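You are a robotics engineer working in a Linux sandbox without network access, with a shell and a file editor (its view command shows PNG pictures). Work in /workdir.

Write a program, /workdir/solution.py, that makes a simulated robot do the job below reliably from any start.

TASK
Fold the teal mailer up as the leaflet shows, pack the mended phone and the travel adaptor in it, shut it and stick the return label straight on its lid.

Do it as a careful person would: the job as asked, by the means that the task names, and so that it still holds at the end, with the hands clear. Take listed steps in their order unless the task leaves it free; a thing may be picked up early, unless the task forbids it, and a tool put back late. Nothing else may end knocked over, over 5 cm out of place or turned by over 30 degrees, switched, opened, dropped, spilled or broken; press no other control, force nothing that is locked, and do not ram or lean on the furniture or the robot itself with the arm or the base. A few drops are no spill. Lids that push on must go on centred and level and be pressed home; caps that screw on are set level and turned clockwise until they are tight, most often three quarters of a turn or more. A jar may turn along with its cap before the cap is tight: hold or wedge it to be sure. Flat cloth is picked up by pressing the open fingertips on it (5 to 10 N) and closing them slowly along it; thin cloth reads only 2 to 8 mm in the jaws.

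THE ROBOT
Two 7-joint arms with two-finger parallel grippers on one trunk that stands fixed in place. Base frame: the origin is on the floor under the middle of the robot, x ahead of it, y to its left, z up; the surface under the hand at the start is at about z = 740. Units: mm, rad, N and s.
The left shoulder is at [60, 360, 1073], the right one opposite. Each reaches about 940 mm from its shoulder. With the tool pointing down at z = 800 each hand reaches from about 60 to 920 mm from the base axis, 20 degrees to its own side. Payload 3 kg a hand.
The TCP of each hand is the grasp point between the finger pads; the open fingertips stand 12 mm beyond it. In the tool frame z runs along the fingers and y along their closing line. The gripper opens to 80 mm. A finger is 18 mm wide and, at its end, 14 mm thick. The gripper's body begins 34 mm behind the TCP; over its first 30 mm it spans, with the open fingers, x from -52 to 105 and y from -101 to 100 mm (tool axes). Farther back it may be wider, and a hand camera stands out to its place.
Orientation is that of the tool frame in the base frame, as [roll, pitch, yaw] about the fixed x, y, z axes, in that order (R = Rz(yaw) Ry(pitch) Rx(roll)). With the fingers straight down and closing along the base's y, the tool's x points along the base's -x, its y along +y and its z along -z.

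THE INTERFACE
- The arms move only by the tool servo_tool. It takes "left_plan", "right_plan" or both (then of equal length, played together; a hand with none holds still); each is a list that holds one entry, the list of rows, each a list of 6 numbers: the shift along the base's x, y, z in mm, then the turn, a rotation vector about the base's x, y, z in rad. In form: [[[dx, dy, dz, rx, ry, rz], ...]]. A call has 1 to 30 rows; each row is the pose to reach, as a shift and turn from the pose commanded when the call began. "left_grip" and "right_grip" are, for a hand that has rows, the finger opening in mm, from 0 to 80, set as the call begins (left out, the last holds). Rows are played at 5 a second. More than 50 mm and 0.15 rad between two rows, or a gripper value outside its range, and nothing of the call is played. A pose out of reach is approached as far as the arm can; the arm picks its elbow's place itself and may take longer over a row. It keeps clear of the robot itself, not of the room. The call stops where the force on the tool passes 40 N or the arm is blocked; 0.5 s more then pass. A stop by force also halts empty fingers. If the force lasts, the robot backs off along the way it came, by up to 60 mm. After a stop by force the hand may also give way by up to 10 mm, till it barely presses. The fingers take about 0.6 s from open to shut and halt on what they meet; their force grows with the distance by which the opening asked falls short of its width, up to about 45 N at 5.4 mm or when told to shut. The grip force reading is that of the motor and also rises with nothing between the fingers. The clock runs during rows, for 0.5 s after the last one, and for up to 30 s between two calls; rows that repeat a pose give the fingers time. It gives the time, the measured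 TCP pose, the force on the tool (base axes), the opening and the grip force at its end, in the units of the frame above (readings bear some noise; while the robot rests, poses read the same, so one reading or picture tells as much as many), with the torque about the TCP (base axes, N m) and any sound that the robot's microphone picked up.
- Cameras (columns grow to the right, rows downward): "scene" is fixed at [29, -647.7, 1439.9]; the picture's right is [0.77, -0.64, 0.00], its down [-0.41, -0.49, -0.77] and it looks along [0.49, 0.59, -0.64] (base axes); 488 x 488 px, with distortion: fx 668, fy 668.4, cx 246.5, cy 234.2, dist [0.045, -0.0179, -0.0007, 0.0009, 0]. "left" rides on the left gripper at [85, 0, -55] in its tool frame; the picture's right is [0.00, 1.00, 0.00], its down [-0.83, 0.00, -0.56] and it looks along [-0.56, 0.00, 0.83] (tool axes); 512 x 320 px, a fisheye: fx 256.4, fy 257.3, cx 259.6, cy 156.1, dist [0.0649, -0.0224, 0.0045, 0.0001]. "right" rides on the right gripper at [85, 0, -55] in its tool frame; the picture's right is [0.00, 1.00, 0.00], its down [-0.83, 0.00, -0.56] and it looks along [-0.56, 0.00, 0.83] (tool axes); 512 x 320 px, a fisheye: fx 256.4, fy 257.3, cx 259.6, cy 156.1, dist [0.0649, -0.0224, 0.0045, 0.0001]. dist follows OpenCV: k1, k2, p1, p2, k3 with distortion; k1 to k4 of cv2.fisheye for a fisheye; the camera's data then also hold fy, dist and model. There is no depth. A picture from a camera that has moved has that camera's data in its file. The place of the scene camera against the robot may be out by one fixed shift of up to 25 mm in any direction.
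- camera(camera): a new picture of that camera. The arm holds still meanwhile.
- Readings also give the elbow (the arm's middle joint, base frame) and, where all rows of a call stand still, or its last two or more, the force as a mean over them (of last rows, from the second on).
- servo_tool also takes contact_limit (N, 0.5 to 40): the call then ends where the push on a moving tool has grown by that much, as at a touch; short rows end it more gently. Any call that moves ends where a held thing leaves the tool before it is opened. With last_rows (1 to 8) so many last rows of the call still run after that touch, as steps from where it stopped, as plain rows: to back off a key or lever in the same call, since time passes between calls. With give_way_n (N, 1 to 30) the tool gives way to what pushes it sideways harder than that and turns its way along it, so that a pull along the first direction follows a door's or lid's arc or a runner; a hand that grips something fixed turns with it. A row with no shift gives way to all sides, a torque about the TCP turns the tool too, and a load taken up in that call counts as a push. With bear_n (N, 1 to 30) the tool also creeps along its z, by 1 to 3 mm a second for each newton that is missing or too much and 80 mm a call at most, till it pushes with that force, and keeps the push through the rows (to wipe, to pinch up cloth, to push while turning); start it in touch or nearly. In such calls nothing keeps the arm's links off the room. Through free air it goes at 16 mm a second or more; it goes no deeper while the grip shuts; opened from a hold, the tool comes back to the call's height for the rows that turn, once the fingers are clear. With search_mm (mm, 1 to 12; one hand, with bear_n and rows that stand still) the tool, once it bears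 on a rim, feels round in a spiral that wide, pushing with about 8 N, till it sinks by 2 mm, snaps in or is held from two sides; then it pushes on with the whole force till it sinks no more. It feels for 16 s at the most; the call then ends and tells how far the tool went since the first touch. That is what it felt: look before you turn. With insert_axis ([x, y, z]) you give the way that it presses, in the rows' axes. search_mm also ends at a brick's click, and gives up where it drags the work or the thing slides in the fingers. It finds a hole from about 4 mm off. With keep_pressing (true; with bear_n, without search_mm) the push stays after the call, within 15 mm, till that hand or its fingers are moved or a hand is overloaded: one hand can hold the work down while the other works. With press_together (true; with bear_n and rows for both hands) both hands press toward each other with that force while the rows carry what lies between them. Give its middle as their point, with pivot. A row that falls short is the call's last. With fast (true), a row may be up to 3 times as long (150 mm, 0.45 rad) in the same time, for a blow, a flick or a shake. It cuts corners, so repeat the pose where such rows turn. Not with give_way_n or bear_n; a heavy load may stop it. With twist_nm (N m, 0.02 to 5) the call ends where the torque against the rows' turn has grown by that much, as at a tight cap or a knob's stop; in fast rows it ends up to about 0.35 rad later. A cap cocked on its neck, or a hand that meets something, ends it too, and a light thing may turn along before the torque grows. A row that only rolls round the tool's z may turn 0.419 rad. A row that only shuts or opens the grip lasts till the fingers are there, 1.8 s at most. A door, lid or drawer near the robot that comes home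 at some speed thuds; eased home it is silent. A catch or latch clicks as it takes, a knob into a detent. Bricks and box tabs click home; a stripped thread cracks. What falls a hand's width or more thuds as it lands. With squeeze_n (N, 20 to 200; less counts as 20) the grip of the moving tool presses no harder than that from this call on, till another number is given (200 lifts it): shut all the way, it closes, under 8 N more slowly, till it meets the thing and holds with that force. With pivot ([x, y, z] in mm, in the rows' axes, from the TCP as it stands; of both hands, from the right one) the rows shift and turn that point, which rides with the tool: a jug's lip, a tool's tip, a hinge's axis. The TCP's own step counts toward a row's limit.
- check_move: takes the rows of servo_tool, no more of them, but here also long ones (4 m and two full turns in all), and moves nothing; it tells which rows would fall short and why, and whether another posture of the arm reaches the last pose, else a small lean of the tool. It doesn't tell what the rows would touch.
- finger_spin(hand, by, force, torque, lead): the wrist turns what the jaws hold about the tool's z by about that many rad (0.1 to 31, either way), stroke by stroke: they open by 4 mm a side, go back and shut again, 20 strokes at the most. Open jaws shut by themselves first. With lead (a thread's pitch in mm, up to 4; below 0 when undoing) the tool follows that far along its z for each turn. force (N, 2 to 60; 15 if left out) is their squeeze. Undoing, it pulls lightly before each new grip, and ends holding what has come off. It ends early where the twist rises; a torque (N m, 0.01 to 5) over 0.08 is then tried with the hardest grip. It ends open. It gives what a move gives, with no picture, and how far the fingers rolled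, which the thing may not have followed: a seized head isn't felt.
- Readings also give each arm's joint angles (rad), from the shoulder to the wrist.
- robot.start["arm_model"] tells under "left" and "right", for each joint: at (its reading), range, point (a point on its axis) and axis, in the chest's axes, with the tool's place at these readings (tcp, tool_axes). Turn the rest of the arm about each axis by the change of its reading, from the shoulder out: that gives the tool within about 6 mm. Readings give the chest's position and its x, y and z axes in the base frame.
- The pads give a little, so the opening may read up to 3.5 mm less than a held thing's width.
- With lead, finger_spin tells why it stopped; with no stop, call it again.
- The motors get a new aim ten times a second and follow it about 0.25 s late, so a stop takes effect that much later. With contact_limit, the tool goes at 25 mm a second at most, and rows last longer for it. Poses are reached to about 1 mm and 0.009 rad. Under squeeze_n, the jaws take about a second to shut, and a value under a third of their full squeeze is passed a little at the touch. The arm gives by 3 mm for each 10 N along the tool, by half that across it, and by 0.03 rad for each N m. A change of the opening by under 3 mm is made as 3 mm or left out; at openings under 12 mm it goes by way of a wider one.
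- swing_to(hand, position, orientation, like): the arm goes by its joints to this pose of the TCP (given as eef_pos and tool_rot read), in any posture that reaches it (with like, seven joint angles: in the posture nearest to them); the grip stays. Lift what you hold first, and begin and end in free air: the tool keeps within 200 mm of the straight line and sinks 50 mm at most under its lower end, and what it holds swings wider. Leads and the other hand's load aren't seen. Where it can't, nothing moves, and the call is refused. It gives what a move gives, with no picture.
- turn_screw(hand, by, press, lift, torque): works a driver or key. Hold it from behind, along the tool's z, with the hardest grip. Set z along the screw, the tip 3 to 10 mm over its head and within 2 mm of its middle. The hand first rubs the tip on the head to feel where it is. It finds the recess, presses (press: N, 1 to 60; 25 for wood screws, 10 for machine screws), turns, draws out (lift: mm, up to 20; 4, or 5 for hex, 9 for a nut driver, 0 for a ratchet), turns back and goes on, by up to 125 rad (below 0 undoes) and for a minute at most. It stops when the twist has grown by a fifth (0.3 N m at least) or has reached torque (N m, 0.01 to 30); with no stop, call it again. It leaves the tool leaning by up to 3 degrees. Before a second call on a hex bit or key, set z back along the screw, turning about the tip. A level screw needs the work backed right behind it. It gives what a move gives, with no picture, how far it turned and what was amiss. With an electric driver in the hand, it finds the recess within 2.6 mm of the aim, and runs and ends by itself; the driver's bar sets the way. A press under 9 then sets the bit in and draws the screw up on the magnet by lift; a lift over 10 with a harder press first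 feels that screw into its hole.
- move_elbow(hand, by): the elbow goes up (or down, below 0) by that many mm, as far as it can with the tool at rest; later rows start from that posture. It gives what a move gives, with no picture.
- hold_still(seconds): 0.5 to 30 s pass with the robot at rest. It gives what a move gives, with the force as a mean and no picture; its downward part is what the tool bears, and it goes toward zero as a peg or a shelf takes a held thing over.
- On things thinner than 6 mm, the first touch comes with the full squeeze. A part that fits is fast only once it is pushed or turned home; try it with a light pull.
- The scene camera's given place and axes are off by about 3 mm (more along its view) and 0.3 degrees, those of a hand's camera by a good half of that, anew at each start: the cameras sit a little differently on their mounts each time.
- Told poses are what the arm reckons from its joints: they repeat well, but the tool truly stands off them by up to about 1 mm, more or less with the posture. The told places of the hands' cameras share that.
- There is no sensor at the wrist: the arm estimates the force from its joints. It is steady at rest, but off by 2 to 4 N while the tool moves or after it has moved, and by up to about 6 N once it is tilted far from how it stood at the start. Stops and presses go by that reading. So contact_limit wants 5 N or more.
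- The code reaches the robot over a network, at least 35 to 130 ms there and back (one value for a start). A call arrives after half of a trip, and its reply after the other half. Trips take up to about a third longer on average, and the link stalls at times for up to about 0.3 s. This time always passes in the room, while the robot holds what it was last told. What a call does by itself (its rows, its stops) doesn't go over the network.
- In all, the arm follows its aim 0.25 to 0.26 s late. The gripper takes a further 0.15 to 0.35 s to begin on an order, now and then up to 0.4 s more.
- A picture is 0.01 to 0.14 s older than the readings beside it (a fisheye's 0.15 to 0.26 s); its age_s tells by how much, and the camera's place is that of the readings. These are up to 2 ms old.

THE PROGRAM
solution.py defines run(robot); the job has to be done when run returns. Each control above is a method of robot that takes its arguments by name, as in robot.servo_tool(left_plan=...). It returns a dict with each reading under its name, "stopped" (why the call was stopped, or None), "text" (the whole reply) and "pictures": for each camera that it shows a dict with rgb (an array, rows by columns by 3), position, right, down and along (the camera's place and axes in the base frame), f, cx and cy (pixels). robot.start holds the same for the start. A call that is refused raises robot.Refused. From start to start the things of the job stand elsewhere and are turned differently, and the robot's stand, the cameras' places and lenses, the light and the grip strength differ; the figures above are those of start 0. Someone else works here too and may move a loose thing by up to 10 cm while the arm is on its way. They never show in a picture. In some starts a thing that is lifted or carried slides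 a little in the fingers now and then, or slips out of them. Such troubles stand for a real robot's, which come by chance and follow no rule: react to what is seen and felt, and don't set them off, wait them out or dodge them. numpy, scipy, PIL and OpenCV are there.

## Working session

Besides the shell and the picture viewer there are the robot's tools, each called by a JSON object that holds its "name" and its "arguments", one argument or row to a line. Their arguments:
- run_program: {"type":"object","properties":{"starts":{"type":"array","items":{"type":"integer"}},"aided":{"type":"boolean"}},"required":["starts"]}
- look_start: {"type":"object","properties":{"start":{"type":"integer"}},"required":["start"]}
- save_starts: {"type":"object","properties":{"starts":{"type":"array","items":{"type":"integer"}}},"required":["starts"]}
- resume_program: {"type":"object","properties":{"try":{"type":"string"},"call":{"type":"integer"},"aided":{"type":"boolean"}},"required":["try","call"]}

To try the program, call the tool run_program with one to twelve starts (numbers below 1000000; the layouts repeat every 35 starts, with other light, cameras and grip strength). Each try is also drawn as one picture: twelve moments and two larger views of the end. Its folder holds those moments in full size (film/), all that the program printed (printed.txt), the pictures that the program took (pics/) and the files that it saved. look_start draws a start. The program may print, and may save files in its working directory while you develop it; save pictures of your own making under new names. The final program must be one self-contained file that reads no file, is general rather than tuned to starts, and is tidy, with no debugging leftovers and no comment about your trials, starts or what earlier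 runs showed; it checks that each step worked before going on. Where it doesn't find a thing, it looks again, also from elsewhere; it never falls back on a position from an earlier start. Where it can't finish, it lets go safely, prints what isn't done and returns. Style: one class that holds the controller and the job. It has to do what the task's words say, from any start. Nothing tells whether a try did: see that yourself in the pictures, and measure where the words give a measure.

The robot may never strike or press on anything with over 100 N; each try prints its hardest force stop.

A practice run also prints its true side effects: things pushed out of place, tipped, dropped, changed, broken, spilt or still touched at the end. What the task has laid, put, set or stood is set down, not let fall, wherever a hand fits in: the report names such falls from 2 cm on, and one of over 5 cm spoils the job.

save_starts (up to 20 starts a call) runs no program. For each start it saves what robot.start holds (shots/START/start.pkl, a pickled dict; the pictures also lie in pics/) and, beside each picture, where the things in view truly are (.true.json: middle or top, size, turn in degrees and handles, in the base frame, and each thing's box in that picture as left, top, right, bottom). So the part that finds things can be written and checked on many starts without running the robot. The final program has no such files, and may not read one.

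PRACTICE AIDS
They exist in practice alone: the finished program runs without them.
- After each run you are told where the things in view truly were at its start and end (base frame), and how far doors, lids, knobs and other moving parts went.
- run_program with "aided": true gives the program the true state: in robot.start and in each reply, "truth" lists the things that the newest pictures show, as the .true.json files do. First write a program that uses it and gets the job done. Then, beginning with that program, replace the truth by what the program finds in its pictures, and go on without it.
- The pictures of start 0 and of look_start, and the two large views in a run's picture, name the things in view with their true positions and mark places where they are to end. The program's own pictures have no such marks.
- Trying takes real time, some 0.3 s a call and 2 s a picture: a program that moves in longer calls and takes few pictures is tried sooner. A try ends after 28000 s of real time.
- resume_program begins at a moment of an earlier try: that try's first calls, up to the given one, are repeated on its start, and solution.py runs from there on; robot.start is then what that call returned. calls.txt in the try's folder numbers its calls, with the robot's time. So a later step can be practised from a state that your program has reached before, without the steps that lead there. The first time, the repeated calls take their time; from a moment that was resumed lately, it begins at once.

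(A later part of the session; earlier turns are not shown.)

{"name": "run_program", "arguments": {
  "starts": [9,14,0,19,17,18,8,4,23,27,33,22],
  "aided": true
}}

```text
start 9: the program ran to its end; ended at 1252 s after 713 calls; force stops 8, the hardest at 62 N; side effects: none; picture: runs/123_start9/film.png
truly, at the start (base frame, mm): teal mailer middle [658.0, -114.0, 741.0], turned -125.0 degrees; mended phone middle [674.0, 173.0, 748.0], turned -125.0 degrees; teal mailer inside top [662.0, -117.0, 743.0], turned -125.0 degrees; travel adaptor middle [529.0, 161.0, 751.0], turned -106.0 degrees; return label middle [605.0, -345.0, 815.0], turned -121.0 degrees; label feeder middle [649.0, -371.0, 777.0], turned -121.0 degrees; teal mailer right back ear middle [665.0, -249.0, 741.0], turned to 0.0 degrees (shut 90.0, open 0.0); teal mailer right inner wall middle [551.0, -270.0, 741.0], turned to -0.0 degrees (shut 90.0, open 0.0); teal mailer right wall top middle [571.0, -242.0, 741.0], turned to -0.0 degrees (shut 90.0, open 0.0); teal mailer right outer wall middle [590.0, -213.0, 741.0], turned to -0.0 degrees (shut 90.0, open 0.0); teal mailer right lid wing middle [737.0, -290.0, 741.0], turned to 0.0 degrees (shut 90.0, open 0.0); teal mailer left front ear middle [652.0, 21.0, 741.0], turned to -0.0 degrees (shut 90.0, open 0.0); teal mailer right front ear middle [530.0, -157.0, 741.0], turned to -0.0 degrees (shut 90.0, open 0.0); teal mailer back wall middle [727.0, -161.0, 741.0], turned to -0.0 degrees (shut 90.0, open 0.0); teal mailer lid middle [794.0, -207.0, 741.0], turned to -0.0 degrees (shut 90.0, open 0.0); teal mailer left wall top middle [746.0, 13.0, 741.0], turned to -0.0 degrees (shut 90.0, open 0.0)
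truly, at the end (base frame, mm): teal mailer middle [529.0, 78.0, 741.0], turned -92.0 degrees; return label middle [528.0, 61.0, 804.0], turned -91.0 degrees; teal mailer left wall top middle [532.0, 163.0, 805.0], turned to 90.3 degrees (shut 90.0, open 0.0); label feeder middle [648.0, -370.0, 777.0], turned -120.0 degrees; teal mailer left outer wall middle [532.0, 167.0, 773.0], turned to 89.6 degrees (shut 90.0, open 0.0); teal mailer left lid wing middle [533.0, 155.0, 779.0], turned to 91.3 degrees (shut 90.0, open 0.0); teal mailer left inner wall middle [532.0, 160.0, 774.0], turned to 89.1 degrees (shut 90.0, open 0.0); teal mailer right wall top middle [525.0, -7.0, 805.0], turned to 89.9 degrees (shut 90.0, open 0.0); teal mailer lid middle [529.0, 78.0, 802.0], turned to 91.5 degrees (shut 90.0, open 0.0); teal mailer right outer wall middle [525.0, -10.0, 773.0], turned to 89.6 degrees (shut 90.0, open 0.0); teal mailer right inner wall middle [525.0, -3.0, 774.0], turned to 89.5 degrees (shut 90.0, open 0.0); teal mailer right lid wing middle [527.0, 1.0, 779.0], turned to 90.3 degrees (shut 90.0, open 0.0); teal mailer back wall middle [579.0, 76.0, 773.0], turned to 91.2 degrees (shut 90.0, open 0.0); teal mailer front wall middle [477.0, 80.0, 773.0], turned to 89.2 degrees (shut 90.0, open 0.0); teal mailer tuck flap middle [480.0, 80.0, 772.0], turned to 88.1 degrees (shut 90.0, open 0.0)
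truly, parts that move: teal mailer right back ear turns from 90 (shut) to 0 (open) degrees: 0 at the start, -1.3 to 143.2 on the way, 89.5 at the end; teal mailer right inner wall turns from 90 (shut) to 0 (open) degrees: -0 at the start, -0.1 to 110.9 on the way, 89.5 at the end; teal mailer right wall top turns from 90 (shut) to 0 (open) degrees: -0 at the start, -0 to 99.2 on the way, 89.9 at the end; teal mailer right outer wall turns from 90 (shut) to 0 (open) degrees: -0 at the start, -1.5 to 90.4 on the way, 89.6 at the end; teal mailer right lid wing turns from 90 (shut) to 0 (open) degrees: 0 at the start, -16.2 to 172 on the way, 90.3 at the end; teal mailer left front ear turns from 90 (shut) to 0 (open) degrees: -0 at the start, -1.5 to 144.3 on the way, 89.4 at the end; teal mailer right front ear turns from 90 (shut) to 0 (open) degrees: -0 at the start, -0.2 to 135.9 on the way, 89.5 at the end; teal mailer back wall turns from 90 (shut) to 0 (open) degrees: -0 at the start, -1.6 to 137.6 on the way, 91.2 at the end
Trouble while trying to fold the front wall: stopped in row 1 (left hand): the force on the tool passed its limit at 40 N (the readings are from after the stop); the commanded pose is now the measured one
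Trouble while trying to lock the right wall: the right tab does not click home
The mailer is folded, packed, shut and labelled.

start 14: the program ran to its end; ended at 934 s after 533 calls; force stops 0; side effects: none; picture: runs/123_start14/film.png
truly, at the start (base frame, mm): teal mailer middle [702.0, -112.0, 741.0], turned 49.0 degrees; mended phone middle [635.0, 222.0, 748.0], turned -47.0 degrees; teal mailer inside top [699.0, -109.0, 743.0], turned 49.0 degrees; travel adaptor middle [767.0, 232.0, 751.0], turned 158.0 degrees; return label middle [458.0, -390.0, 815.0], turned -90.0 degrees; label feeder middle [509.0, -390.0, 777.0], turned -90.0 degrees; teal mailer left inner wall middle [578.0, -255.0, 741.0], turned to -0.0 degrees (shut 90.0, open 0.0); teal mailer left wall top middle [600.0, -229.0, 741.0], turned to -0.0 degrees (shut 90.0, open 0.0); teal mailer left outer wall middle [623.0, -203.0, 741.0], turned to -0.0 degrees (shut 90.0, open 0.0); teal mailer right lid wing middle [643.0, 71.0, 741.0], turned to 0.0 degrees (shut 90.0, open 0.0); teal mailer left front ear middle [693.0, -247.0, 741.0], turned to -0.0 degrees (shut 90.0, open 0.0); teal mailer left back ear middle [570.0, -140.0, 741.0], turned to 0.0 degrees (shut 90.0, open 0.0); teal mailer tuck flap middle [519.0, 47.0, 741.0], turned to -0.0 degrees (shut 90.0, open 0.0); teal mailer right back ear middle [711.0, 23.0, 741.0], turned to 0.0 degrees (shut 90.0, open 0.0); teal mailer lid middle [578.0, -4.0, 741.0], turned to -0.0 degrees (shut 90.0, open 0.0); teal mailer left lid wing middle [512.0, -80.0, 741.0], turned to 0.0 degrees (shut 90.0, open 0.0)
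truly, at the end (base frame, mm): return label middle [458.0, -390.0, 815.0], turned -90.0 degrees; teal mailer left wall top middle [526.0, 161.0, 805.0], turned to 89.3 degrees (shut 90.0, open 0.0); teal mailer left lid wing middle [528.0, 153.0, 779.0], turned to 90.7 degrees (shut 90.0, open 0.0); teal mailer left outer wall middle [526.0, 164.0, 773.0], turned to 89.6 degrees (shut 90.0, open 0.0); teal mailer left inner wall middle [526.0, 157.0, 774.0], turned to 90.0 degrees (shut 90.0, open 0.0); teal mailer lid middle [523.0, 76.0, 802.0], turned to 91.5 degrees (shut 90.0, open 0.0); label feeder middle [509.0, -390.0, 777.0], turned -90.0 degrees; teal mailer back wall middle [574.0, 74.0, 773.0], turned to 91.2 degrees (shut 90.0, open 0.0); teal mailer front wall middle [471.0, 78.0, 773.0], turned to 89.2 degrees (shut 90.0, open 0.0); teal mailer right wall top middle [520.0, -9.0, 805.0], turned to 86.2 degrees (shut 90.0, open 0.0); teal mailer right inner wall middle [520.0, -5.0, 774.0], turned to 93.1 degrees (shut 90.0, open 0.0); teal mailer right outer wall middle [520.0, -13.0, 773.0], turned to 89.6 degrees (shut 90.0, open 0.0); laptop disk middle [568.0, -625.0, 797.0], turned 0.0 degrees; drive stand middle [568.0, -625.0, 754.0], turned 0.0 degrees
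truly, parts that move: teal mailer left inner wall turns from 90 (shut) to 0 (open) degrees: -0 at the start, -0 to 110.2 on the way, 90 at the end; teal mailer left wall top turns from 90 (shut) to 0 (open) degrees: -0 at the start, -0 to 99.3 on the way, 89.3 at the end; teal mailer left outer wall turns from 90 (shut) to 0 (open) degrees: -0 at the start, -0 to 90.4 on the way, 89.6 at the end; teal mailer right lid wing turns from 90 (shut) to 0 (open) degrees: 0 at the start, -17.3 to 172 on the way, 89.7 at the end; teal mailer left front ear turns from 90 (shut) to 0 (open) degrees: -0 at the start, -1.5 to 144.6 on the way, 89.4 at the end; teal mailer left back ear turns from 90 (shut) to 0 (open) degrees: 0 at the start, 0 to 143.8 on the way, 89.5 at the end; teal mailer tuck flap turns from 90 (shut) to 0 (open) degrees: -0 at the start, -0 to 119.6 on the way, 88.1 at the end; teal mailer right back ear turns from 90 (shut) to 0 (open) degrees: 0 at the start, -1.2 to 143.6 on the way, 89.5 at the end
Trouble while trying to stick the label on: a pose is out of reach
Trouble while trying to stick the label on: a pose is out of reach
Trouble while trying to stick the label on: a pose is out of reach
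Not done: stick the label on

start 0: the program ran to its end; ended at 247 s after 186 calls; force stops 2, the hardest at 40 N; side effects: none; picture: runs/123_start0/film.png
truly, at the start (base frame, mm): teal mailer middle [532.0, -63.0, 741.0], turned -57.0 degrees; mended phone middle [590.0, 217.0, 748.0], turned 65.0 degrees; teal mailer inside top [535.0, -61.0, 743.0], turned -57.0 degrees; travel adaptor middle [414.0, 291.0, 751.0], turned 74.0 degrees; return label middle [414.0, -383.0, 815.0], turned -66.0 degrees; teal mailer right inner wall middle [636.0, -221.0, 741.0], turned to -0.0 degrees (shut 90.0, open 0.0); teal mailer right wall top middle [617.0, -193.0, 741.0], turned to -0.0 degrees (shut 90.0, open 0.0); teal mailer left inner wall middle [428.0, 94.0, 741.0], turned to -0.0 degrees (shut 90.0, open 0.0); teal mailer right outer wall middle [598.0, -164.0, 741.0], turned to -0.0 degrees (shut 90.0, open 0.0); teal mailer left lid wing middle [614.0, 110.0, 741.0], turned to 0.0 degrees (shut 90.0, open 0.0); label feeder middle [460.0, -362.0, 777.0], turned -66.0 degrees; teal mailer right front ear middle [523.0, -198.0, 741.0], turned to -0.0 degrees (shut 90.0, open 0.0); teal mailer left back ear middle [541.0, 71.0, 741.0], turned to 0.0 degrees (shut 90.0, open 0.0); teal mailer left wall top middle [447.0, 66.0, 741.0], turned to -0.0 degrees (shut 90.0, open 0.0); teal mailer right back ear middle [659.0, -109.0, 741.0], turned to 0.0 degrees (shut 90.0, open 0.0); teal mailer left outer wall middle [466.0, 37.0, 741.0], turned to -0.0 degrees (shut 90.0, open 0.0)
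truly, at the end (base frame, mm): teal mailer middle [467.0, 78.0, 742.0], turned -85.0 degrees; mended phone middle [819.0, 387.0, 748.0], turned 0.0 degrees; teal mailer inside top [471.0, 78.0, 743.0], turned -85.0 degrees; travel adaptor middle [715.0, 427.0, 751.0], turned 180.0 degrees; return label middle [414.0, -383.0, 815.0], turned -66.0 degrees; teal mailer front wall middle [398.0, 73.0, 767.0], turned to 54.9 degrees (shut 90.0, open 0.0); teal mailer right front ear middle [407.0, -34.0, 766.0], turned to 1.3 degrees (shut 90.0, open 0.0); teal mailer right outer wall middle [476.0, -41.0, 742.0], turned to 0.4 degrees (shut 90.0, open 0.0); teal mailer left front ear middle [390.0, 180.0, 766.0], turned to -0.2 degrees (shut 90.0, open 0.0); teal mailer right wall top middle [479.0, -76.0, 742.0], turned to -0.0 degrees (shut 90.0, open 0.0); teal mailer back wall middle [550.0, 85.0, 742.0], turned to -0.0 degrees (shut 90.0, open 0.0); teal mailer right back ear middle [557.0, -23.0, 742.0], turned to 1.3 degrees (shut 90.0, open 0.0); teal mailer right inner wall middle [482.0, -110.0, 742.0], turned to -0.0 degrees (shut 90.0, open 0.0); teal mailer left inner wall middle [452.0, 266.0, 742.0], turned to -0.0 degrees (shut 90.0, open 0.0); teal mailer left outer wall middle [457.0, 198.0, 742.0], turned to 0.0 degrees (shut 90.0, open 0.0); teal mailer left wall top middle [455.0, 233.0, 742.0], turned to 0.0 degrees (shut 90.0, open 0.0)
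truly, parts that move: teal mailer right inner wall turns from 90 (shut) to 0 (open) degrees: -0 at the start, -0 to -0 on the way, -0 at the end; teal mailer right wall top turns from 90 (shut) to 0 (open) degrees: -0 at the start, -0 to -0 on the way, -0 at the end; teal mailer left inner wall turns from 90 (shut) to 0 (open) degrees: -0 at the start, -0 to -0 on the way, -0 at the end; teal mailer right outer wall turns from 90 (shut) to 0 (open) degrees: -0 at the start, -0 to 1.6 on the way, 0.4 at the end; teal mailer left lid wing turns from 90 (shut) to 0 (open) degrees: 0 at the start, 0 to 2.1 on the way, 1.3 at the end; teal mailer right front ear turns from 90 (shut) to 0 (open) degrees: -0 at the start, -0 to 1.4 on the way, 1.3 at the end; teal mailer left back ear turns from 90 (shut) to 0 (open) degrees: 0 at the start, 0 to 2.5 on the way, 0.8 at the end; teal mailer left wall top turns from 90 (shut) to 0 (open) degrees: -0 at the start, -0 to -0 on the way, 0 at the end
Trouble while trying to fold the front wall: a pose is out of reach
Trouble while trying to fold the front wall: stopped in row 1 (left hand): the force on the tool passed its limit at 40 N (the readings are from after the stop); the commanded pose is now the measured one
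Trouble while trying to fold the front wall: stopped in row 12 (right hand): the force on the tool passed its limit at 40 N (the readings are from after the stop); the commanded pose is now the measured one
Not done: fold the front wall, fold the back wall, turn in the left ears, turn in the right ears, lock the right wall, lock the left wall, open the lid wide, pack the phone, pack the adaptor, fold the left wing, fold the right wing, shut the lid, stick the label on

start 19: the program ran to its end; ended at 986 s after 562 calls; force stops 1, the hardest at 54 N; side effects: none; picture: runs/123_start19/film.png
truly, at the start (base frame, mm): teal mailer middle [651.0, 151.0, 741.0], turned 110.0 degrees; mended phone middle [659.0, 521.0, 748.0], turned 90.0 degrees; teal mailer inside top [647.0, 150.0, 743.0], turned 110.0 degrees; travel adaptor middle [448.0, 335.0, 751.0], turned -11.0 degrees; return label middle [540.0, -216.0, 815.0], turned -70.0 degrees; teal mailer left lid wing middle [529.0, 2.0, 741.0], turned to 0.0 degrees (shut 90.0, open 0.0); teal mailer right inner wall middle [588.0, 329.0, 741.0], turned to -0.0 degrees (shut 90.0, open 0.0); teal mailer left back ear middle [610.0, 23.0, 741.0], turned to 0.0 degrees (shut 90.0, open 0.0); teal mailer lid middle [496.0, 96.0, 741.0], turned to -0.0 degrees (shut 90.0, open 0.0); label feeder middle [588.0, -198.0, 777.0], turned -70.0 degrees; teal mailer right wall top middle [599.0, 297.0, 741.0], turned to -0.0 degrees (shut 90.0, open 0.0); teal mailer tuck flap middle [423.0, 70.0, 741.0], turned to -0.0 degrees (shut 90.0, open 0.0); teal mailer right outer wall middle [611.0, 265.0, 741.0], turned to -0.0 degrees (shut 90.0, open 0.0); teal mailer back wall middle [572.0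, 124.0, 741.0], turned to -0.0 degrees (shut 90.0, open 0.0); teal mailer right back ear middle [538.0, 225.0, 741.0], turned to 0.0 degrees (shut 90.0, open 0.0); teal mailer left outer wall middle [691.0, 38.0, 741.0], turned to -0.0 degrees (shut 90.0, open 0.0)
truly, at the end (base frame, mm): teal mailer middle [535.0, 129.0, 741.0], turned -92.0 degrees; return label middle [534.0, 112.0, 804.0], turned -92.0 degrees; label feeder middle [589.0, -198.0, 777.0], turned -71.0 degrees; teal mailer left wall top middle [538.0, 214.0, 805.0], turned to 89.4 degrees (shut 90.0, open 0.0); teal mailer left outer wall middle [538.0, 218.0, 773.0], turned to 89.6 degrees (shut 90.0, open 0.0); teal mailer left lid wing middle [539.0, 206.0, 779.0], turned to 90.2 degrees (shut 90.0, open 0.0); teal mailer left inner wall middle [538.0, 210.0, 774.0], turned to 90.0 degrees (shut 90.0, open 0.0); teal mailer left front ear middle [509.0, 215.0, 772.0], turned to 89.4 degrees (shut 90.0, open 0.0); teal mailer lid middle [535.0, 129.0, 802.0], turned to 91.5 degrees (shut 90.0, open 0.0); teal mailer front wall middle [483.0, 131.0, 773.0], turned to 89.2 degrees (shut 90.0, open 0.0); teal mailer tuck flap middle [486.0, 131.0, 772.0], turned to 88.1 degrees (shut 90.0, open 0.0); teal mailer back wall middle [586.0, 127.0, 773.0], turned to 91.2 degrees (shut 90.0, open 0.0); teal mailer right wall top middle [531.0, 44.0, 805.0], turned to 90.1 degrees (shut 90.0, open 0.0); teal mailer right outer wall middle [531.0, 41.0, 773.0], turned to 89.6 degrees (shut 90.0, open 0.0); laptop disk middle [568.0, -525.0, 797.0], turned 0.0 degrees; teal mailer right inner wall middle [532.0, 48.0, 774.0], turned to 89.2 degrees (shut 90.0, open 0.0)
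truly, parts that move: teal mailer left lid wing turns from 90 (shut) to 0 (open) degrees: 0 at the start, -15.3 to 172 on the way, 90.2 at the end; teal mailer right inner wall turns from 90 (shut) to 0 (open) degrees: -0 at the start, -0.1 to 109 on the way, 89.2 at the end; teal mailer left back ear turns from 90 (shut) to 0 (open) degrees: 0 at the start, 0 to 145.7 on the way, 89.5 at the end; teal mailer lid turns from 90 (shut) to 0 (open) degrees: -0 at the start, -64.4 to 91.5 on the way, 91.5 at the end; teal mailer right wall top turns from 90 (shut) to 0 (open) degrees: -0 at the start, -0 to 98.4 on the way, 90.1 at the end; teal mailer tuck flap turns from 90 (shut) to 0 (open) degrees: -0 at the start, -0 to 121.4 on the way, 88.1 at the end; teal mailer right outer wall turns from 90 (shut) to 0 (open) degrees: -0 at the start, -2.2 to 90.4 on the way, 89.6 at the end; teal mailer back wall turns from 90 (shut) to 0 (open) degrees: -0 at the start, -1.6 to 137 on the way, 91.2 at the end
The mailer is folded, packed, shut and labelled.

start 17: the program ran to its end; ended at 657 s after 386 calls; force stops 3, the hardest at 49 N; side effects: none; picture: runs/123_start17/film.png
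truly, at the start (base frame, mm): teal mailer middle [639.0, 68.0, 741.0], turned -34.0 degrees; mended phone middle [595.0, 367.0, 748.0], turned 40.0 degrees; teal mailer inside top [641.0, 71.0, 743.0], turned -34.0 degrees; travel adaptor middle [694.0, 434.0, 751.0], turned -179.0 degrees; return label middle [475.0, -165.0, 815.0], turned -80.0 degrees; teal mailer right front ear middle [683.0, -59.0, 741.0], turned to -0.0 degrees (shut 90.0, open 0.0); label feeder middle [525.0, -155.0, 777.0], turned -80.0 degrees; teal mailer right wall top middle [768.0, -18.0, 741.0], turned to -0.0 degrees (shut 90.0, open 0.0); teal mailer right outer wall middle [739.0, 1.0, 741.0], turned to -0.0 degrees (shut 90.0, open 0.0); teal mailer right inner wall middle [796.0, -37.0, 741.0], turned to -0.0 degrees (shut 90.0, open 0.0); teal mailer front wall middle [593.0, -1.0, 741.0], turned to 0.0 degrees (shut 90.0, open 0.0); teal mailer right back ear middle [774.0, 76.0, 741.0], turned to 0.0 degrees (shut 90.0, open 0.0); teal mailer left lid wing middle [647.0, 260.0, 741.0], turned to 0.0 degrees (shut 90.0, open 0.0); teal mailer back wall middle [685.0, 137.0, 741.0], turned to -0.0 degrees (shut 90.0, open 0.0); teal mailer left front ear middle [504.0, 60.0, 741.0], turned to -0.0 degrees (shut 90.0, open 0.0); teal mailer left back ear middle [595.0, 196.0, 741.0], turned to 0.0 degrees (shut 90.0, open 0.0)
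truly, at the end (base frame, mm): teal mailer middle [537.0, 158.0, 741.0], turned -96.0 degrees; mended phone middle [689.0, 535.0, 748.0], turned 0.0 degrees; teal mailer inside top [541.0, 158.0, 743.0], turned -96.0 degrees; travel adaptor middle [796.0, 576.0, 751.0], turned 180.0 degrees; return label middle [475.0, -165.0, 815.0], turned -80.0 degrees; teal mailer tuck flap middle [589.0, 153.0, 932.0], turned to 5.4 degrees (shut 90.0, open 0.0); teal mailer right lid wing middle [582.0, 53.0, 854.0], turned to -5.6 degrees (shut 90.0, open 0.0); teal mailer right wall top middle [528.0, 74.0, 805.0], turned to 90.0 degrees (shut 90.0, open 0.0); teal mailer lid middle [590.0, 153.0, 854.0], turned to -0.5 degrees (shut 90.0, open 0.0); teal mailer left lid wing middle [602.0, 252.0, 854.0], turned to -3.3 degrees (shut 90.0, open 0.0); teal mailer right inner wall middle [528.0, 78.0, 774.0], turned to 89.4 degrees (shut 90.0, open 0.0); teal mailer right outer wall middle [528.0, 70.0, 773.0], turned to 89.5 degrees (shut 90.0, open 0.0); teal mailer left wall top middle [546.0, 243.0, 804.0], turned to 90.9 degrees (shut 90.0, open 0.0); teal mailer front wall middle [486.0, 164.0, 773.0], turned to 89.1 degrees (shut 90.0, open 0.0); teal mailer right back ear middle [557.0, 71.0, 772.0], turned to 89.4 degrees (shut 90.0, open 0.0); teal mailer back wall middle [589.0, 153.0, 773.0], turned to 89.3 degrees (shut 90.0, open 0.0)
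truly, parts that move: teal mailer right front ear turns from 90 (shut) to 0 (open) degrees: -0 at the start, -0.3 to 137.6 on the way, 89.4 at the end; teal mailer right wall top turns from 90 (shut) to 0 (open) degrees: -0 at the start, -0 to 90.6 on the way, 90 at the end; teal mailer right outer wall turns from 90 (shut) to 0 (open) degrees: -0 at the start, -1.6 to 90.5 on the way, 89.5 at the end; teal mailer right inner wall turns from 90 (shut) to 0 (open) degrees: -0 at the start, -0 to 126.1 on the way, 89.4 at the end; teal mailer front wall turns from 90 (shut) to 0 (open) degrees: 0 at the start, -0.9 to 124 on the way, 89.1 at the end; teal mailer right back ear turns from 90 (shut) to 0 (open) degrees: 0 at the start, -0.3 to 142.6 on the way, 89.4 at the end; teal mailer left lid wing turns from 90 (shut) to 0 (open) degrees: 0 at the start, -16.3 to 2.3 on the way, -3.3 at the end; teal mailer back wall turns from 90 (shut) to 0 (open) degrees: -0 at the start, -0 to 135.9 on the way, 89.3 at the end
Trouble while trying to open the lid wide: stopped (right hand): the force on the tool passed its limit at 42 N (the readings are from after the stop); the commanded pose is now the measured one
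Trouble while trying to open the lid wide: the mailer does not look as it should
Trouble while trying to open the lid wide: the mailer does not look as it should
Not done: open the lid wide, pack the phone, pack the adaptor, fold the left wing, fold the right wing, shut the lid, stick the label on

start 18: the program ran to its end; ended at 868 s after 491 calls; force stops 1, the hardest at 50 N; side effects: none; picture: runs/123_start18/film.png
truly, at the start (base frame, mm): teal mailer middle [627.0, 129.0, 741.0], turned -161.0 degrees; mended phone middle [738.0, 386.0, 748.0], turned -52.0 degrees; teal mailer inside top [628.0, 126.0, 743.0], turned -161.0 degrees; travel adaptor middle [432.0, 356.0, 751.0], turned -173.0 degrees; return label middle [591.0, -208.0, 815.0], turned -98.0 degrees; teal mailer right back ear middle [552.0, 17.0, 741.0], turned to 0.0 degrees (shut 90.0, open 0.0); teal mailer right lid wing middle [587.0, -59.0, 741.0], turned to 0.0 degrees (shut 90.0, open 0.0); teal mailer right inner wall middle [449.0, 67.0, 741.0], turned to -0.0 degrees (shut 90.0, open 0.0); teal mailer right wall top middle [481.0, 78.0, 741.0], turned to -0.0 degrees (shut 90.0, open 0.0); teal mailer right outer wall middle [514.0, 90.0, 741.0], turned to -0.0 degrees (shut 90.0, open 0.0); label feeder middle [642.0, -215.0, 777.0], turned -98.0 degrees; teal mailer lid middle [681.0, -26.0, 741.0], turned to -0.0 degrees (shut 90.0, open 0.0); teal mailer back wall middle [654.0, 51.0, 741.0], turned to -0.0 degrees (shut 90.0, open 0.0); teal mailer right front ear middle [498.0, 171.0, 741.0], turned to -0.0 degrees (shut 90.0, open 0.0); teal mailer tuck flap middle [707.0, -99.0, 741.0], turned to -0.0 degrees (shut 90.0, open 0.0);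 teal mailer front wall middle [599.0, 207.0, 741.0], turned to 0.0 degrees (shut 90.0, open 0.0)
truly, at the end (base frame, mm): teal mailer middle [515.0, 105.0, 741.0], turned -97.0 degrees; mended phone middle [516.0, 113.0, 751.0], turned -7.0 degrees; teal mailer inside top [519.0, 105.0, 743.0], turned -97.0 degrees; travel adaptor middle [527.0, 138.0, 770.0], turned -6.0 degrees; return label middle [591.0, -208.0, 815.0], turned -98.0 degrees; teal mailer tuck flap middle [487.0, 108.0, 883.0], turned to 73.6 degrees (shut 90.0, open 0.0); teal mailer left lid wing middle [528.0, 180.0, 835.0], turned to 91.3 degrees (shut 90.0, open 0.0); teal mailer lid middle [539.0, 102.0, 847.0], turned to 29.6 degrees (shut 90.0, open 0.0); teal mailer left wall top middle [525.0, 190.0, 805.0], turned to 90.1 degrees (shut 90.0, open 0.0); teal mailer left inner wall middle [524.0, 186.0, 774.0], turned to 89.2 degrees (shut 90.0, open 0.0); teal mailer left outer wall middle [525.0, 193.0, 773.0], turned to 89.6 degrees (shut 90.0, open 0.0); label feeder middle [642.0, -215.0, 777.0], turned -98.0 degrees; teal mailer left front ear middle [496.0, 193.0, 772.0], turned to 89.4 degrees (shut 90.0, open 0.0); teal mailer right lid wing middle [511.0, 28.0, 835.0], turned to 90.0 degrees (shut 90.0, open 0.0); teal mailer front wall middle [463.0, 111.0, 773.0], turned to 89.3 degrees (shut 90.0, open 0.0); teal mailer back wall middle [565.0, 99.0, 773.0], turned to 91.2 degrees (shut 90.0, open 0.0)
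truly, parts that move: teal mailer right back ear turns from 90 (shut) to 0 (open) degrees: 0 at the start, -1.6 to 144.5 on the way, 89.5 at the end; teal mailer right lid wing turns from 90 (shut) to 0 (open) degrees: 0 at the start, -16.2 to 172 on the way, 90 at the end; teal mailer right inner wall turns from 90 (shut) to 0 (open) degrees: -0 at the start, -0.1 to 109.5 on the way, 95.3 at the end; teal mailer right wall top turns from 90 (shut) to 0 (open) degrees: -0 at the start, -0.1 to 99 on the way, 84 at the end; teal mailer right outer wall turns from 90 (shut) to 0 (open) degrees: -0 at the start, -2 to 90.4 on the way, 89.6 at the end; teal mailer lid turns from 90 (shut) to 0 (open) degrees: -0 at the start, -66.8 to 62.1 on the way, 29.6 at the end; teal mailer back wall turns from 90 (shut) to 0 (open) degrees: -0 at the start, -0.2 to 138.3 on the way, 91.2 at the end; teal mailer right front ear turns from 90 (shut) to 0 (open) degrees: -0 at the start, -0.3 to 137.4 on the way, 89.4 at the end
Trouble while trying to shut the lid: stopped in row 4 (right hand): the force on the tool passed its limit at 50 N (the readings are from after the stop); the commanded pose is now the measured one
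Trouble while trying to shut the lid: the mailer does not look as it should
Trouble while trying to shut the lid: the mailer does not look as it should
Not done: shut the lid, stick the label on

start 8: the program ran to its end; ended at 507 s after 298 calls; force stops 1, the hardest at 40 N; side effects: none; picture: runs/123_start8/film.png
truly, at the start (base frame, mm): teal mailer middle [571.0, -22.0, 741.0], turned -53.0 degrees; mended phone middle [704.0, 385.0, 748.0], turned 152.0 degrees; teal mailer inside top [574.0, -19.0, 743.0], turned -53.0 degrees; travel adaptor middle [498.0, 217.0, 751.0], turned -85.0 degrees; return label middle [687.0, -243.0, 815.0], turned -118.0 degrees; label feeder middle [732.0, -267.0, 777.0], turned -118.0 degrees; teal mailer left lid wing middle [643.0, 156.0, 741.0], turned to 0.0 degrees (shut 90.0, open 0.0); teal mailer left back ear middle [572.0, 113.0, 741.0], turned to 0.0 degrees (shut 90.0, open 0.0); teal mailer right inner wall middle [683.0, -173.0, 741.0], turned to -0.0 degrees (shut 90.0, open 0.0); teal mailer right front ear middle [569.0, -157.0, 741.0], turned to -0.0 degrees (shut 90.0, open 0.0); teal mailer right wall top middle [663.0, -146.0, 741.0], turned to -0.0 degrees (shut 90.0, open 0.0); teal mailer right outer wall middle [642.0, -118.0, 741.0], turned to -0.0 degrees (shut 90.0, open 0.0); teal mailer left inner wall middle [458.0, 130.0, 741.0], turned to -0.0 degrees (shut 90.0, open 0.0); teal mailer left wall top middle [479.0, 103.0, 741.0], turned to -0.0 degrees (shut 90.0, open 0.0); teal mailer left outer wall middle [499.0, 75.0, 741.0], turned to -0.0 degrees (shut 90.0, open 0.0); teal mailer lid middle [703.0, 76.0, 741.0], turned to -0.0 degrees (shut 90.0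, open 0.0)
truly, at the end (base frame, mm): teal mailer middle [462.0, -207.0, 742.0], turned -76.0 degrees; mended phone middle [808.0, 437.0, 748.0], turned 179.0 degrees; teal mailer inside top [466.0, -206.0, 743.0], turned -76.0 degrees; travel adaptor middle [705.0, 477.0, 751.0], turned -180.0 degrees; return label middle [687.0, -243.0, 815.0], turned -118.0 degrees; teal mailer tuck flap middle [560.0, -182.0, 925.0], turned to 1.0 degrees (shut 90.0, open 0.0); teal mailer lid middle [541.0, -187.0, 850.0], turned to 0.3 degrees (shut 90.0, open 0.0); teal mailer right lid wing middle [566.0, -284.0, 850.0], turned to -2.7 degrees (shut 90.0, open 0.0); teal mailer right inner wall middle [486.0, -305.0, 811.0], turned to 67.2 degrees (shut 90.0, open 0.0); teal mailer left lid wing middle [518.0, -90.0, 850.0], turned to -3.0 degrees (shut 90.0, open 0.0); teal mailer right back ear middle [520.0, -283.0, 776.0], turned to 83.1 degrees (shut 90.0, open 0.0); teal mailer back wall middle [520.0, -193.0, 772.0], turned to 74.4 degrees (shut 90.0, open 0.0); teal mailer right wall top middle [493.0, -332.0, 794.0], turned to 35.3 degrees (shut 90.0, open 0.0); teal mailer right outer wall middle [488.0, -312.0, 766.0], turned to 51.0 degrees (shut 90.0, open 0.0); teal mailer right front ear middle [425.0, -308.0, 778.0], turned to 79.7 degrees (shut 90.0, open 0.0); teal mailer left back ear middle [477.0, -107.0, 776.0], turned to 67.3 degrees (shut 90.0, open 0.0)
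truly, parts that move: teal mailer left lid wing turns from 90 (shut) to 0 (open) degrees: 0 at the start, -15.8 to 2.4 on the way, -3 at the end; teal mailer left back ear turns from 90 (shut) to 0 (open) degrees: 0 at the start, 0 to 144.1 on the way, 67.3 at the end; teal mailer right inner wall turns from 90 (shut) to 0 (open) degrees: -0 at the start, -0 to 115.7 on the way, 67.2 at the end; teal mailer right front ear turns from 90 (shut) to 0 (open) degrees: -0 at the start, -0 to 136.9 on the way, 79.7 at the end; teal mailer right wall top turns from 90 (shut) to 0 (open) degrees: -0 at the start, -0 to 66.1 on the way, 35.3 at the end; teal mailer right outer wall turns from 90 (shut) to 0 (open) degrees: -0 at the start, -1.9 to 90.3 on the way, 51 at the end; teal mailer left inner wall turns from 90 (shut) to 0 (open) degrees: -0 at the start, -0 to -0 on the way, -0 at the end; teal mailer left wall top turns from 90 (shut) to 0 (open) degrees: -0 at the start, -0 to -0 on the way, 0 at the end
Trouble while trying to lock the right wall: stopped in row 1 (right hand): the force on the tool passed its limit at 40 N (the readings are from after the stop); the commanded pose is now the measured one
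Trouble while trying to lock the right wall: the mailer does not look as it should
Trouble while trying to lock the right wall: the mailer does not look as it should
Not done: lock the right wall, lock the left wall, open the lid wide, pack the phone, pack the adaptor, fold the left wing, fold the right wing, shut the lid, stick the label on

start 4: the program ran to its end; ended at 244 s after 163 calls; force stops 1, the hardest at 42 N; side effects: none; picture: runs/123_start4/film.png
truly, at the start (base frame, mm): teal mailer middle [480.0, 81.0, 741.0], turned -129.0 degrees; mended phone middle [618.0, 473.0, 748.0], turned 143.0 degrees; teal mailer inside top [483.0, 79.0, 743.0], turned -129.0 degrees; travel adaptor middle [518.0, 350.0, 751.0], turned -72.0 degrees; return label middle [418.0, -293.0, 815.0], turned -128.0 degrees; teal mailer left inner wall middle [598.0, 229.0, 741.0], turned to -0.0 degrees (shut 90.0, open 0.0); teal mailer left front ear middle [483.0, 216.0, 741.0], turned to -0.0 degrees (shut 90.0, open 0.0); teal mailer left wall top middle [576.0, 202.0, 741.0], turned to -0.0 degrees (shut 90.0, open 0.0); teal mailer left outer wall middle [555.0, 175.0, 741.0], turned to -0.0 degrees (shut 90.0, open 0.0); teal mailer right lid wing middle [546.0, -99.0, 741.0], turned to 0.0 degrees (shut 90.0, open 0.0); teal mailer right back ear middle [476.0, -54.0, 741.0], turned to 0.0 degrees (shut 90.0, open 0.0); teal mailer lid middle [608.0, -21.0, 741.0], turned to -0.0 degrees (shut 90.0, open 0.0); label feeder middle [457.0, -324.0, 777.0], turned -128.0 degrees; teal mailer tuck flap middle [669.0, -70.0, 741.0], turned to -0.0 degrees (shut 90.0, open 0.0); teal mailer back wall middle [545.0, 30.0, 741.0], turned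 to -0.0 degrees (shut 90.0, open 0.0); teal mailer left back ear middle [611.0, 115.0, 741.0], turned to 0.0 degrees (shut 90.0, open 0.0)
truly, at the end (base frame, mm): teal mailer middle [463.0, 77.0, 792.0], turned -91.0 degrees; mended phone middle [800.0, 487.0, 748.0], turned 0.0 degrees; teal mailer inside top [466.0, 77.0, 788.0], turned -91.0 degrees; travel adaptor middle [698.0, 528.0, 751.0], turned 0.0 degrees; return label middle [418.0, -293.0, 815.0], turned -128.0 degrees; teal mailer right front ear middle [457.0, -30.0, 871.0], turned to 0.5 degrees (shut 90.0, open 0.0); teal mailer front wall middle [458.0, 77.0, 872.0], turned to 27.2 degrees (shut 90.0, open 0.0); teal mailer left front ear middle [459.0, 185.0, 871.0], turned to 0.7 degrees (shut 90.0, open 0.0); teal mailer right outer wall middle [463.0, -43.0, 792.0], turned to 1.2 degrees (shut 90.0, open 0.0); teal mailer right wall top middle [463.0, -78.0, 792.0], turned to -0.0 degrees (shut 90.0, open 0.0); teal mailer right inner wall middle [464.0, -112.0, 792.0], turned to 0.0 degrees (shut 90.0, open 0.0); teal mailer left outer wall middle [465.0, 197.0, 792.0], turned to 0.3 degrees (shut 90.0, open 0.0); teal mailer right back ear middle [505.0, -31.0, 742.0], turned to 0.3 degrees (shut 90.0, open 0.0); teal mailer left wall top middle [465.0, 232.0, 792.0], turned to 0.4 degrees (shut 90.0, open 0.0); teal mailer back wall middle [508.0, 77.0, 742.0], turned to 75.5 degrees (shut 90.0, open 0.0); teal mailer left inner wall middle [466.0, 266.0, 792.0], turned to 0.5 degrees (shut 90.0, open 0.0)
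truly, parts that move: teal mailer left inner wall turns from 90 (shut) to 0 (open) degrees: -0 at the start, -0 to 0.5 on the way, 0.5 at the end; teal mailer left front ear turns from 90 (shut) to 0 (open) degrees: -0 at the start, -0 to 3.3 on the way, 0.7 at the end; teal mailer left wall top turns from 90 (shut) to 0 (open) degrees: -0 at the start, -0 to 0.5 on the way, 0.4 at the end; teal mailer left outer wall turns from 90 (shut) to 0 (open) degrees: -0 at the start, -0 to 4.9 on the way, 0.3 at the end; teal mailer right lid wing turns from 90 (shut) to 0 (open) degrees: 0 at the start, 0 to 0.4 on the way, 0.4 at the end; teal mailer right back ear turns from 90 (shut) to 0 (open) degrees: 0 at the start, -3.4 to 0.9 on the way, 0.3 at the end; teal mailer lid turns from 90 (shut) to 0 (open) degrees: -0 at the start, -0 to 8.7 on the way, 0.3 at the end; teal mailer tuck flap turns from 90 (shut) to 0 (open) degrees: -0 at the start, -0 to 0.5 on the way, 0.5 at the end
Trouble while trying to fold the back wall: stopped in row 11 (right hand): the force on the tool passed its limit at 42 N (the readings are from after the stop); the commanded pose is now the measured one
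Trouble while trying to fold the back wall: the mailer does not look as it should
Trouble while trying to fold the back wall: the mailer does not look as it should
Not done: fold the back wall, turn in the left ears, turn in the right ears, lock the right wall, lock the left wall, open the lid wide, pack the phone, pack the adaptor, fold the left wing, fold the right wing, shut the lid, stick the label on

start 23: the program ran to its end; ended at 974 s after 550 calls; force stops 2, the hardest at 56 N; side effects: none; picture: runs/123_start23/film.png
truly, at the start (base frame, mm): teal mailer middle [603.0, 12.0, 741.0], turned -50.0 degrees; mended phone middle [787.0, 362.0, 748.0], turned -97.0 degrees; teal mailer inside top [606.0, 15.0, 743.0], turned -50.0 degrees; travel adaptor middle [543.0, 318.0, 751.0], turned -178.0 degrees; return label middle [753.0, -197.0, 815.0], turned -117.0 degrees; teal mailer right front ear middle [609.0, -123.0, 741.0], turned to -0.0 degrees (shut 90.0, open 0.0); teal mailer right wall top middle [702.0, -107.0, 741.0], turned to -0.0 degrees (shut 90.0, open 0.0); teal mailer right outer wall middle [680.0, -80.0, 741.0], turned to -0.0 degrees (shut 90.0, open 0.0); teal mailer right inner wall middle [724.0, -133.0, 741.0], turned to -0.0 degrees (shut 90.0, open 0.0); teal mailer front wall middle [539.0, -41.0, 741.0], turned to 0.0 degrees (shut 90.0, open 0.0); label feeder middle [799.0, -220.0, 777.0], turned -117.0 degrees; teal mailer right back ear middle [734.0, -18.0, 741.0], turned to 0.0 degrees (shut 90.0, open 0.0); teal mailer left inner wall middle [481.0, 156.0, 741.0], turned to -0.0 degrees (shut 90.0, open 0.0); teal mailer left wall top middle [503.0, 131.0, 741.0], turned to -0.0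 degrees (shut 90.0, open 0.0); teal mailer back wall middle [666.0, 65.0, 741.0], turned to -0.0 degrees (shut 90.0, open 0.0); teal mailer left back ear middle [596.0, 147.0, 741.0], turned to 0.0 degrees (shut 90.0, open 0.0)
truly, at the end (base frame, mm): teal mailer middle [526.0, 124.0, 741.0], turned -93.0 degrees; return label middle [525.0, 107.0, 804.0], turned -94.0 degrees; teal mailer left wall top middle [530.0, 209.0, 805.0], turned to 89.8 degrees (shut 90.0, open 0.0); teal mailer left outer wall middle [531.0, 212.0, 773.0], turned to 89.6 degrees (shut 90.0, open 0.0); teal mailer left lid wing middle [532.0, 200.0, 779.0], turned to 91.3 degrees (shut 90.0, open 0.0); teal mailer left inner wall middle [530.0, 205.0, 774.0], turned to 89.6 degrees (shut 90.0, open 0.0); teal mailer left front ear middle [501.0, 210.0, 772.0], turned to 89.4 degrees (shut 90.0, open 0.0); teal mailer lid middle [527.0, 124.0, 802.0], turned to 91.5 degrees (shut 90.0, open 0.0); teal mailer back wall middle [577.0, 121.0, 773.0], turned to 91.2 degrees (shut 90.0, open 0.0); teal mailer front wall middle [475.0, 126.0, 773.0], turned to 89.2 degrees (shut 90.0, open 0.0); teal mailer tuck flap middle [478.0, 126.0, 772.0], turned to 88.1 degrees (shut 90.0, open 0.0); teal mailer right wall top middle [522.0, 39.0, 805.0], turned to 89.9 degrees (shut 90.0, open 0.0); label feeder middle [799.0, -220.0, 777.0], turned -117.0 degrees; teal mailer right outer wall middle [522.0, 35.0, 773.0], turned to 89.6 degrees (shut 90.0, open 0.0); teal mailer right inner wall middle [523.0, 42.0, 774.0], turned to 89.5 degrees (shut 90.0, open 0.0); teal mailer right lid wing middle [524.0, 47.0, 779.0], turned to 89.9 degrees (shut 90.0, open 0.0)
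truly, parts that move: teal mailer right front ear turns from 90 (shut) to 0 (open) degrees: -0 at the start, -0.6 to 137 on the way, 89.4 at the end; teal mailer right wall top turns from 90 (shut) to 0 (open) degrees: -0 at the start, -0.1 to 90.7 on the way, 89.9 at the end; teal mailer right outer wall turns from 90 (shut) to 0 (open) degrees: -0 at the start, -2 to 90.2 on the way, 89.6 at the end; teal mailer right inner wall turns from 90 (shut) to 0 (open) degrees: -0 at the start, -0.1 to 113.2 on the way, 89.5 at the end; teal mailer front wall turns from 90 (shut) to 0 (open) degrees: 0 at the start, 0 to 123.9 on the way, 89.2 at the end; teal mailer right back ear turns from 90 (shut) to 0 (open) degrees: 0 at the start, -0.4 to 143.4 on the way, 89.5 at the end; teal mailer left inner wall turns from 90 (shut) to 0 (open) degrees: -0 at the start, -0 to 111.3 on the way, 89.6 at the end; teal mailer left wall top turns from 90 (shut) to 0 (open) degrees: -0 at the start, -0 to 99.4 on the way, 89.8 at the end
The mailer is folded, packed, shut and labelled.

start 27: the program ran to its end; ended at 986 s after 535 calls; force stops 3, the hardest at 61 N; side effects: none; picture: runs/123_start27/film.png
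truly, at the start (base frame, mm): teal mailer middle [595.0, 38.0, 741.0], turned -32.0 degrees; mended phone middle [541.0, 352.0, 748.0], turned -137.0 degrees; teal mailer inside top [597.0, 41.0, 743.0], turned -32.0 degrees; travel adaptor middle [660.0, 418.0, 751.0], turned -55.0 degrees; return label middle [460.0, -287.0, 815.0], turned -88.0 degrees; teal mailer right front ear middle [643.0, -88.0, 741.0], turned to -0.0 degrees (shut 90.0, open 0.0); label feeder middle [511.0, -286.0, 777.0], turned -88.0 degrees; teal mailer front wall middle [551.0, -32.0, 741.0], turned to 0.0 degrees (shut 90.0, open 0.0); teal mailer left lid wing middle [598.0, 230.0, 741.0], turned to 0.0 degrees (shut 90.0, open 0.0); teal mailer left back ear middle [548.0, 164.0, 741.0], turned to 0.0 degrees (shut 90.0, open 0.0); teal mailer right outer wall middle [697.0, -26.0, 741.0], turned to -0.0 degrees (shut 90.0, open 0.0); teal mailer right wall top middle [726.0, -44.0, 741.0], turned to -0.0 degrees (shut 90.0, open 0.0); teal mailer right inner wall middle [755.0, -63.0, 741.0], turned to -0.0 degrees (shut 90.0, open 0.0); teal mailer left inner wall middle [435.0, 139.0, 741.0], turned to -0.0 degrees (shut 90.0, open 0.0); teal mailer left front ear middle [461.0, 26.0, 741.0], turned to -0.0 degrees (shut 90.0, open 0.0); teal mailer left wall top middle [464.0, 120.0, 741.0], turned to -0.0 degrees (shut 90.0, open 0.0)
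truly, at the end (base frame, mm): teal mailer middle [528.0, 80.0, 741.0], turned -91.0 degrees; return label middle [524.0, 61.0, 804.0], turned -90.0 degrees; label feeder middle [510.0, -286.0, 777.0], turned -88.0 degrees; teal mailer left wall top middle [528.0, 165.0, 805.0], turned to 84.4 degrees (shut 90.0, open 0.0); teal mailer left outer wall middle [528.0, 168.0, 773.0], turned to 89.6 degrees (shut 90.0, open 0.0); teal mailer left lid wing middle [530.0, 157.0, 779.0], turned to 90.2 degrees (shut 90.0, open 0.0); teal mailer left inner wall middle [528.0, 161.0, 775.0], turned to 94.9 degrees (shut 90.0, open 0.0); teal mailer left front ear middle [499.0, 165.0, 772.0], turned to 89.4 degrees (shut 90.0, open 0.0); teal mailer right wall top middle [527.0, -6.0, 805.0], turned to 90.3 degrees (shut 90.0, open 0.0); teal mailer lid middle [528.0, 80.0, 802.0], turned to 91.5 degrees (shut 90.0, open 0.0); laptop disk middle [568.0, -525.0, 797.0], turned 0.0 degrees; teal mailer right outer wall middle [527.0, -9.0, 773.0], turned to 89.6 degrees (shut 90.0, open 0.0); teal mailer right inner wall middle [527.0, -2.0, 774.0], turned to 89.0 degrees (shut 90.0, open 0.0); teal mailer right lid wing middle [528.0, 3.0, 779.0], turned to 89.8 degrees (shut 90.0, open 0.0); teal mailer back wall middle [578.0, 79.0, 773.0], turned to 91.2 degrees (shut 90.0, open 0.0); teal mailer tuck flap middle [479.0, 80.0, 772.0], turned to 88.1 degrees (shut 90.0, open 0.0)
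truly, parts that move: teal mailer right front ear turns from 90 (shut) to 0 (open) degrees: -0 at the start, -0 to 140.1 on the way, 89.4 at the end; teal mailer front wall turns from 90 (shut) to 0 (open) degrees: 0 at the start, -1.4 to 123.5 on the way, 89.2 at the end; teal mailer left lid wing turns from 90 (shut) to 0 (open) degrees: 0 at the start, -15.9 to 172 on the way, 90.2 at the end; teal mailer left back ear turns from 90 (shut) to 0 (open) degrees: 0 at the start, 0 to 142.5 on the way, 89.5 at the end; teal mailer right outer wall turns from 90 (shut) to 0 (open) degrees: -0 at the start, -1.6 to 90.5 on the way, 89.6 at the end; teal mailer right wall top turns from 90 (shut) to 0 (open) degrees: -0 at the start, -0.2 to 92.2 on the way, 90.3 at the end; teal mailer right inner wall turns from 90 (shut) to 0 (open) degrees: -0 at the start, -0.1 to 124 on the way, 89 at the end; teal mailer left inner wall turns from 90 (shut) to 0 (open) degrees: -0 at the start, -0 to 111 on the way, 94.9 at the end
The mailer is folded, packed, shut and labelled.

start 33: the program ran to its end; ended at 786 s after 426 calls; force stops 2, the hardest at 56 N; side effects: none; picture: runs/123_start33/film.png
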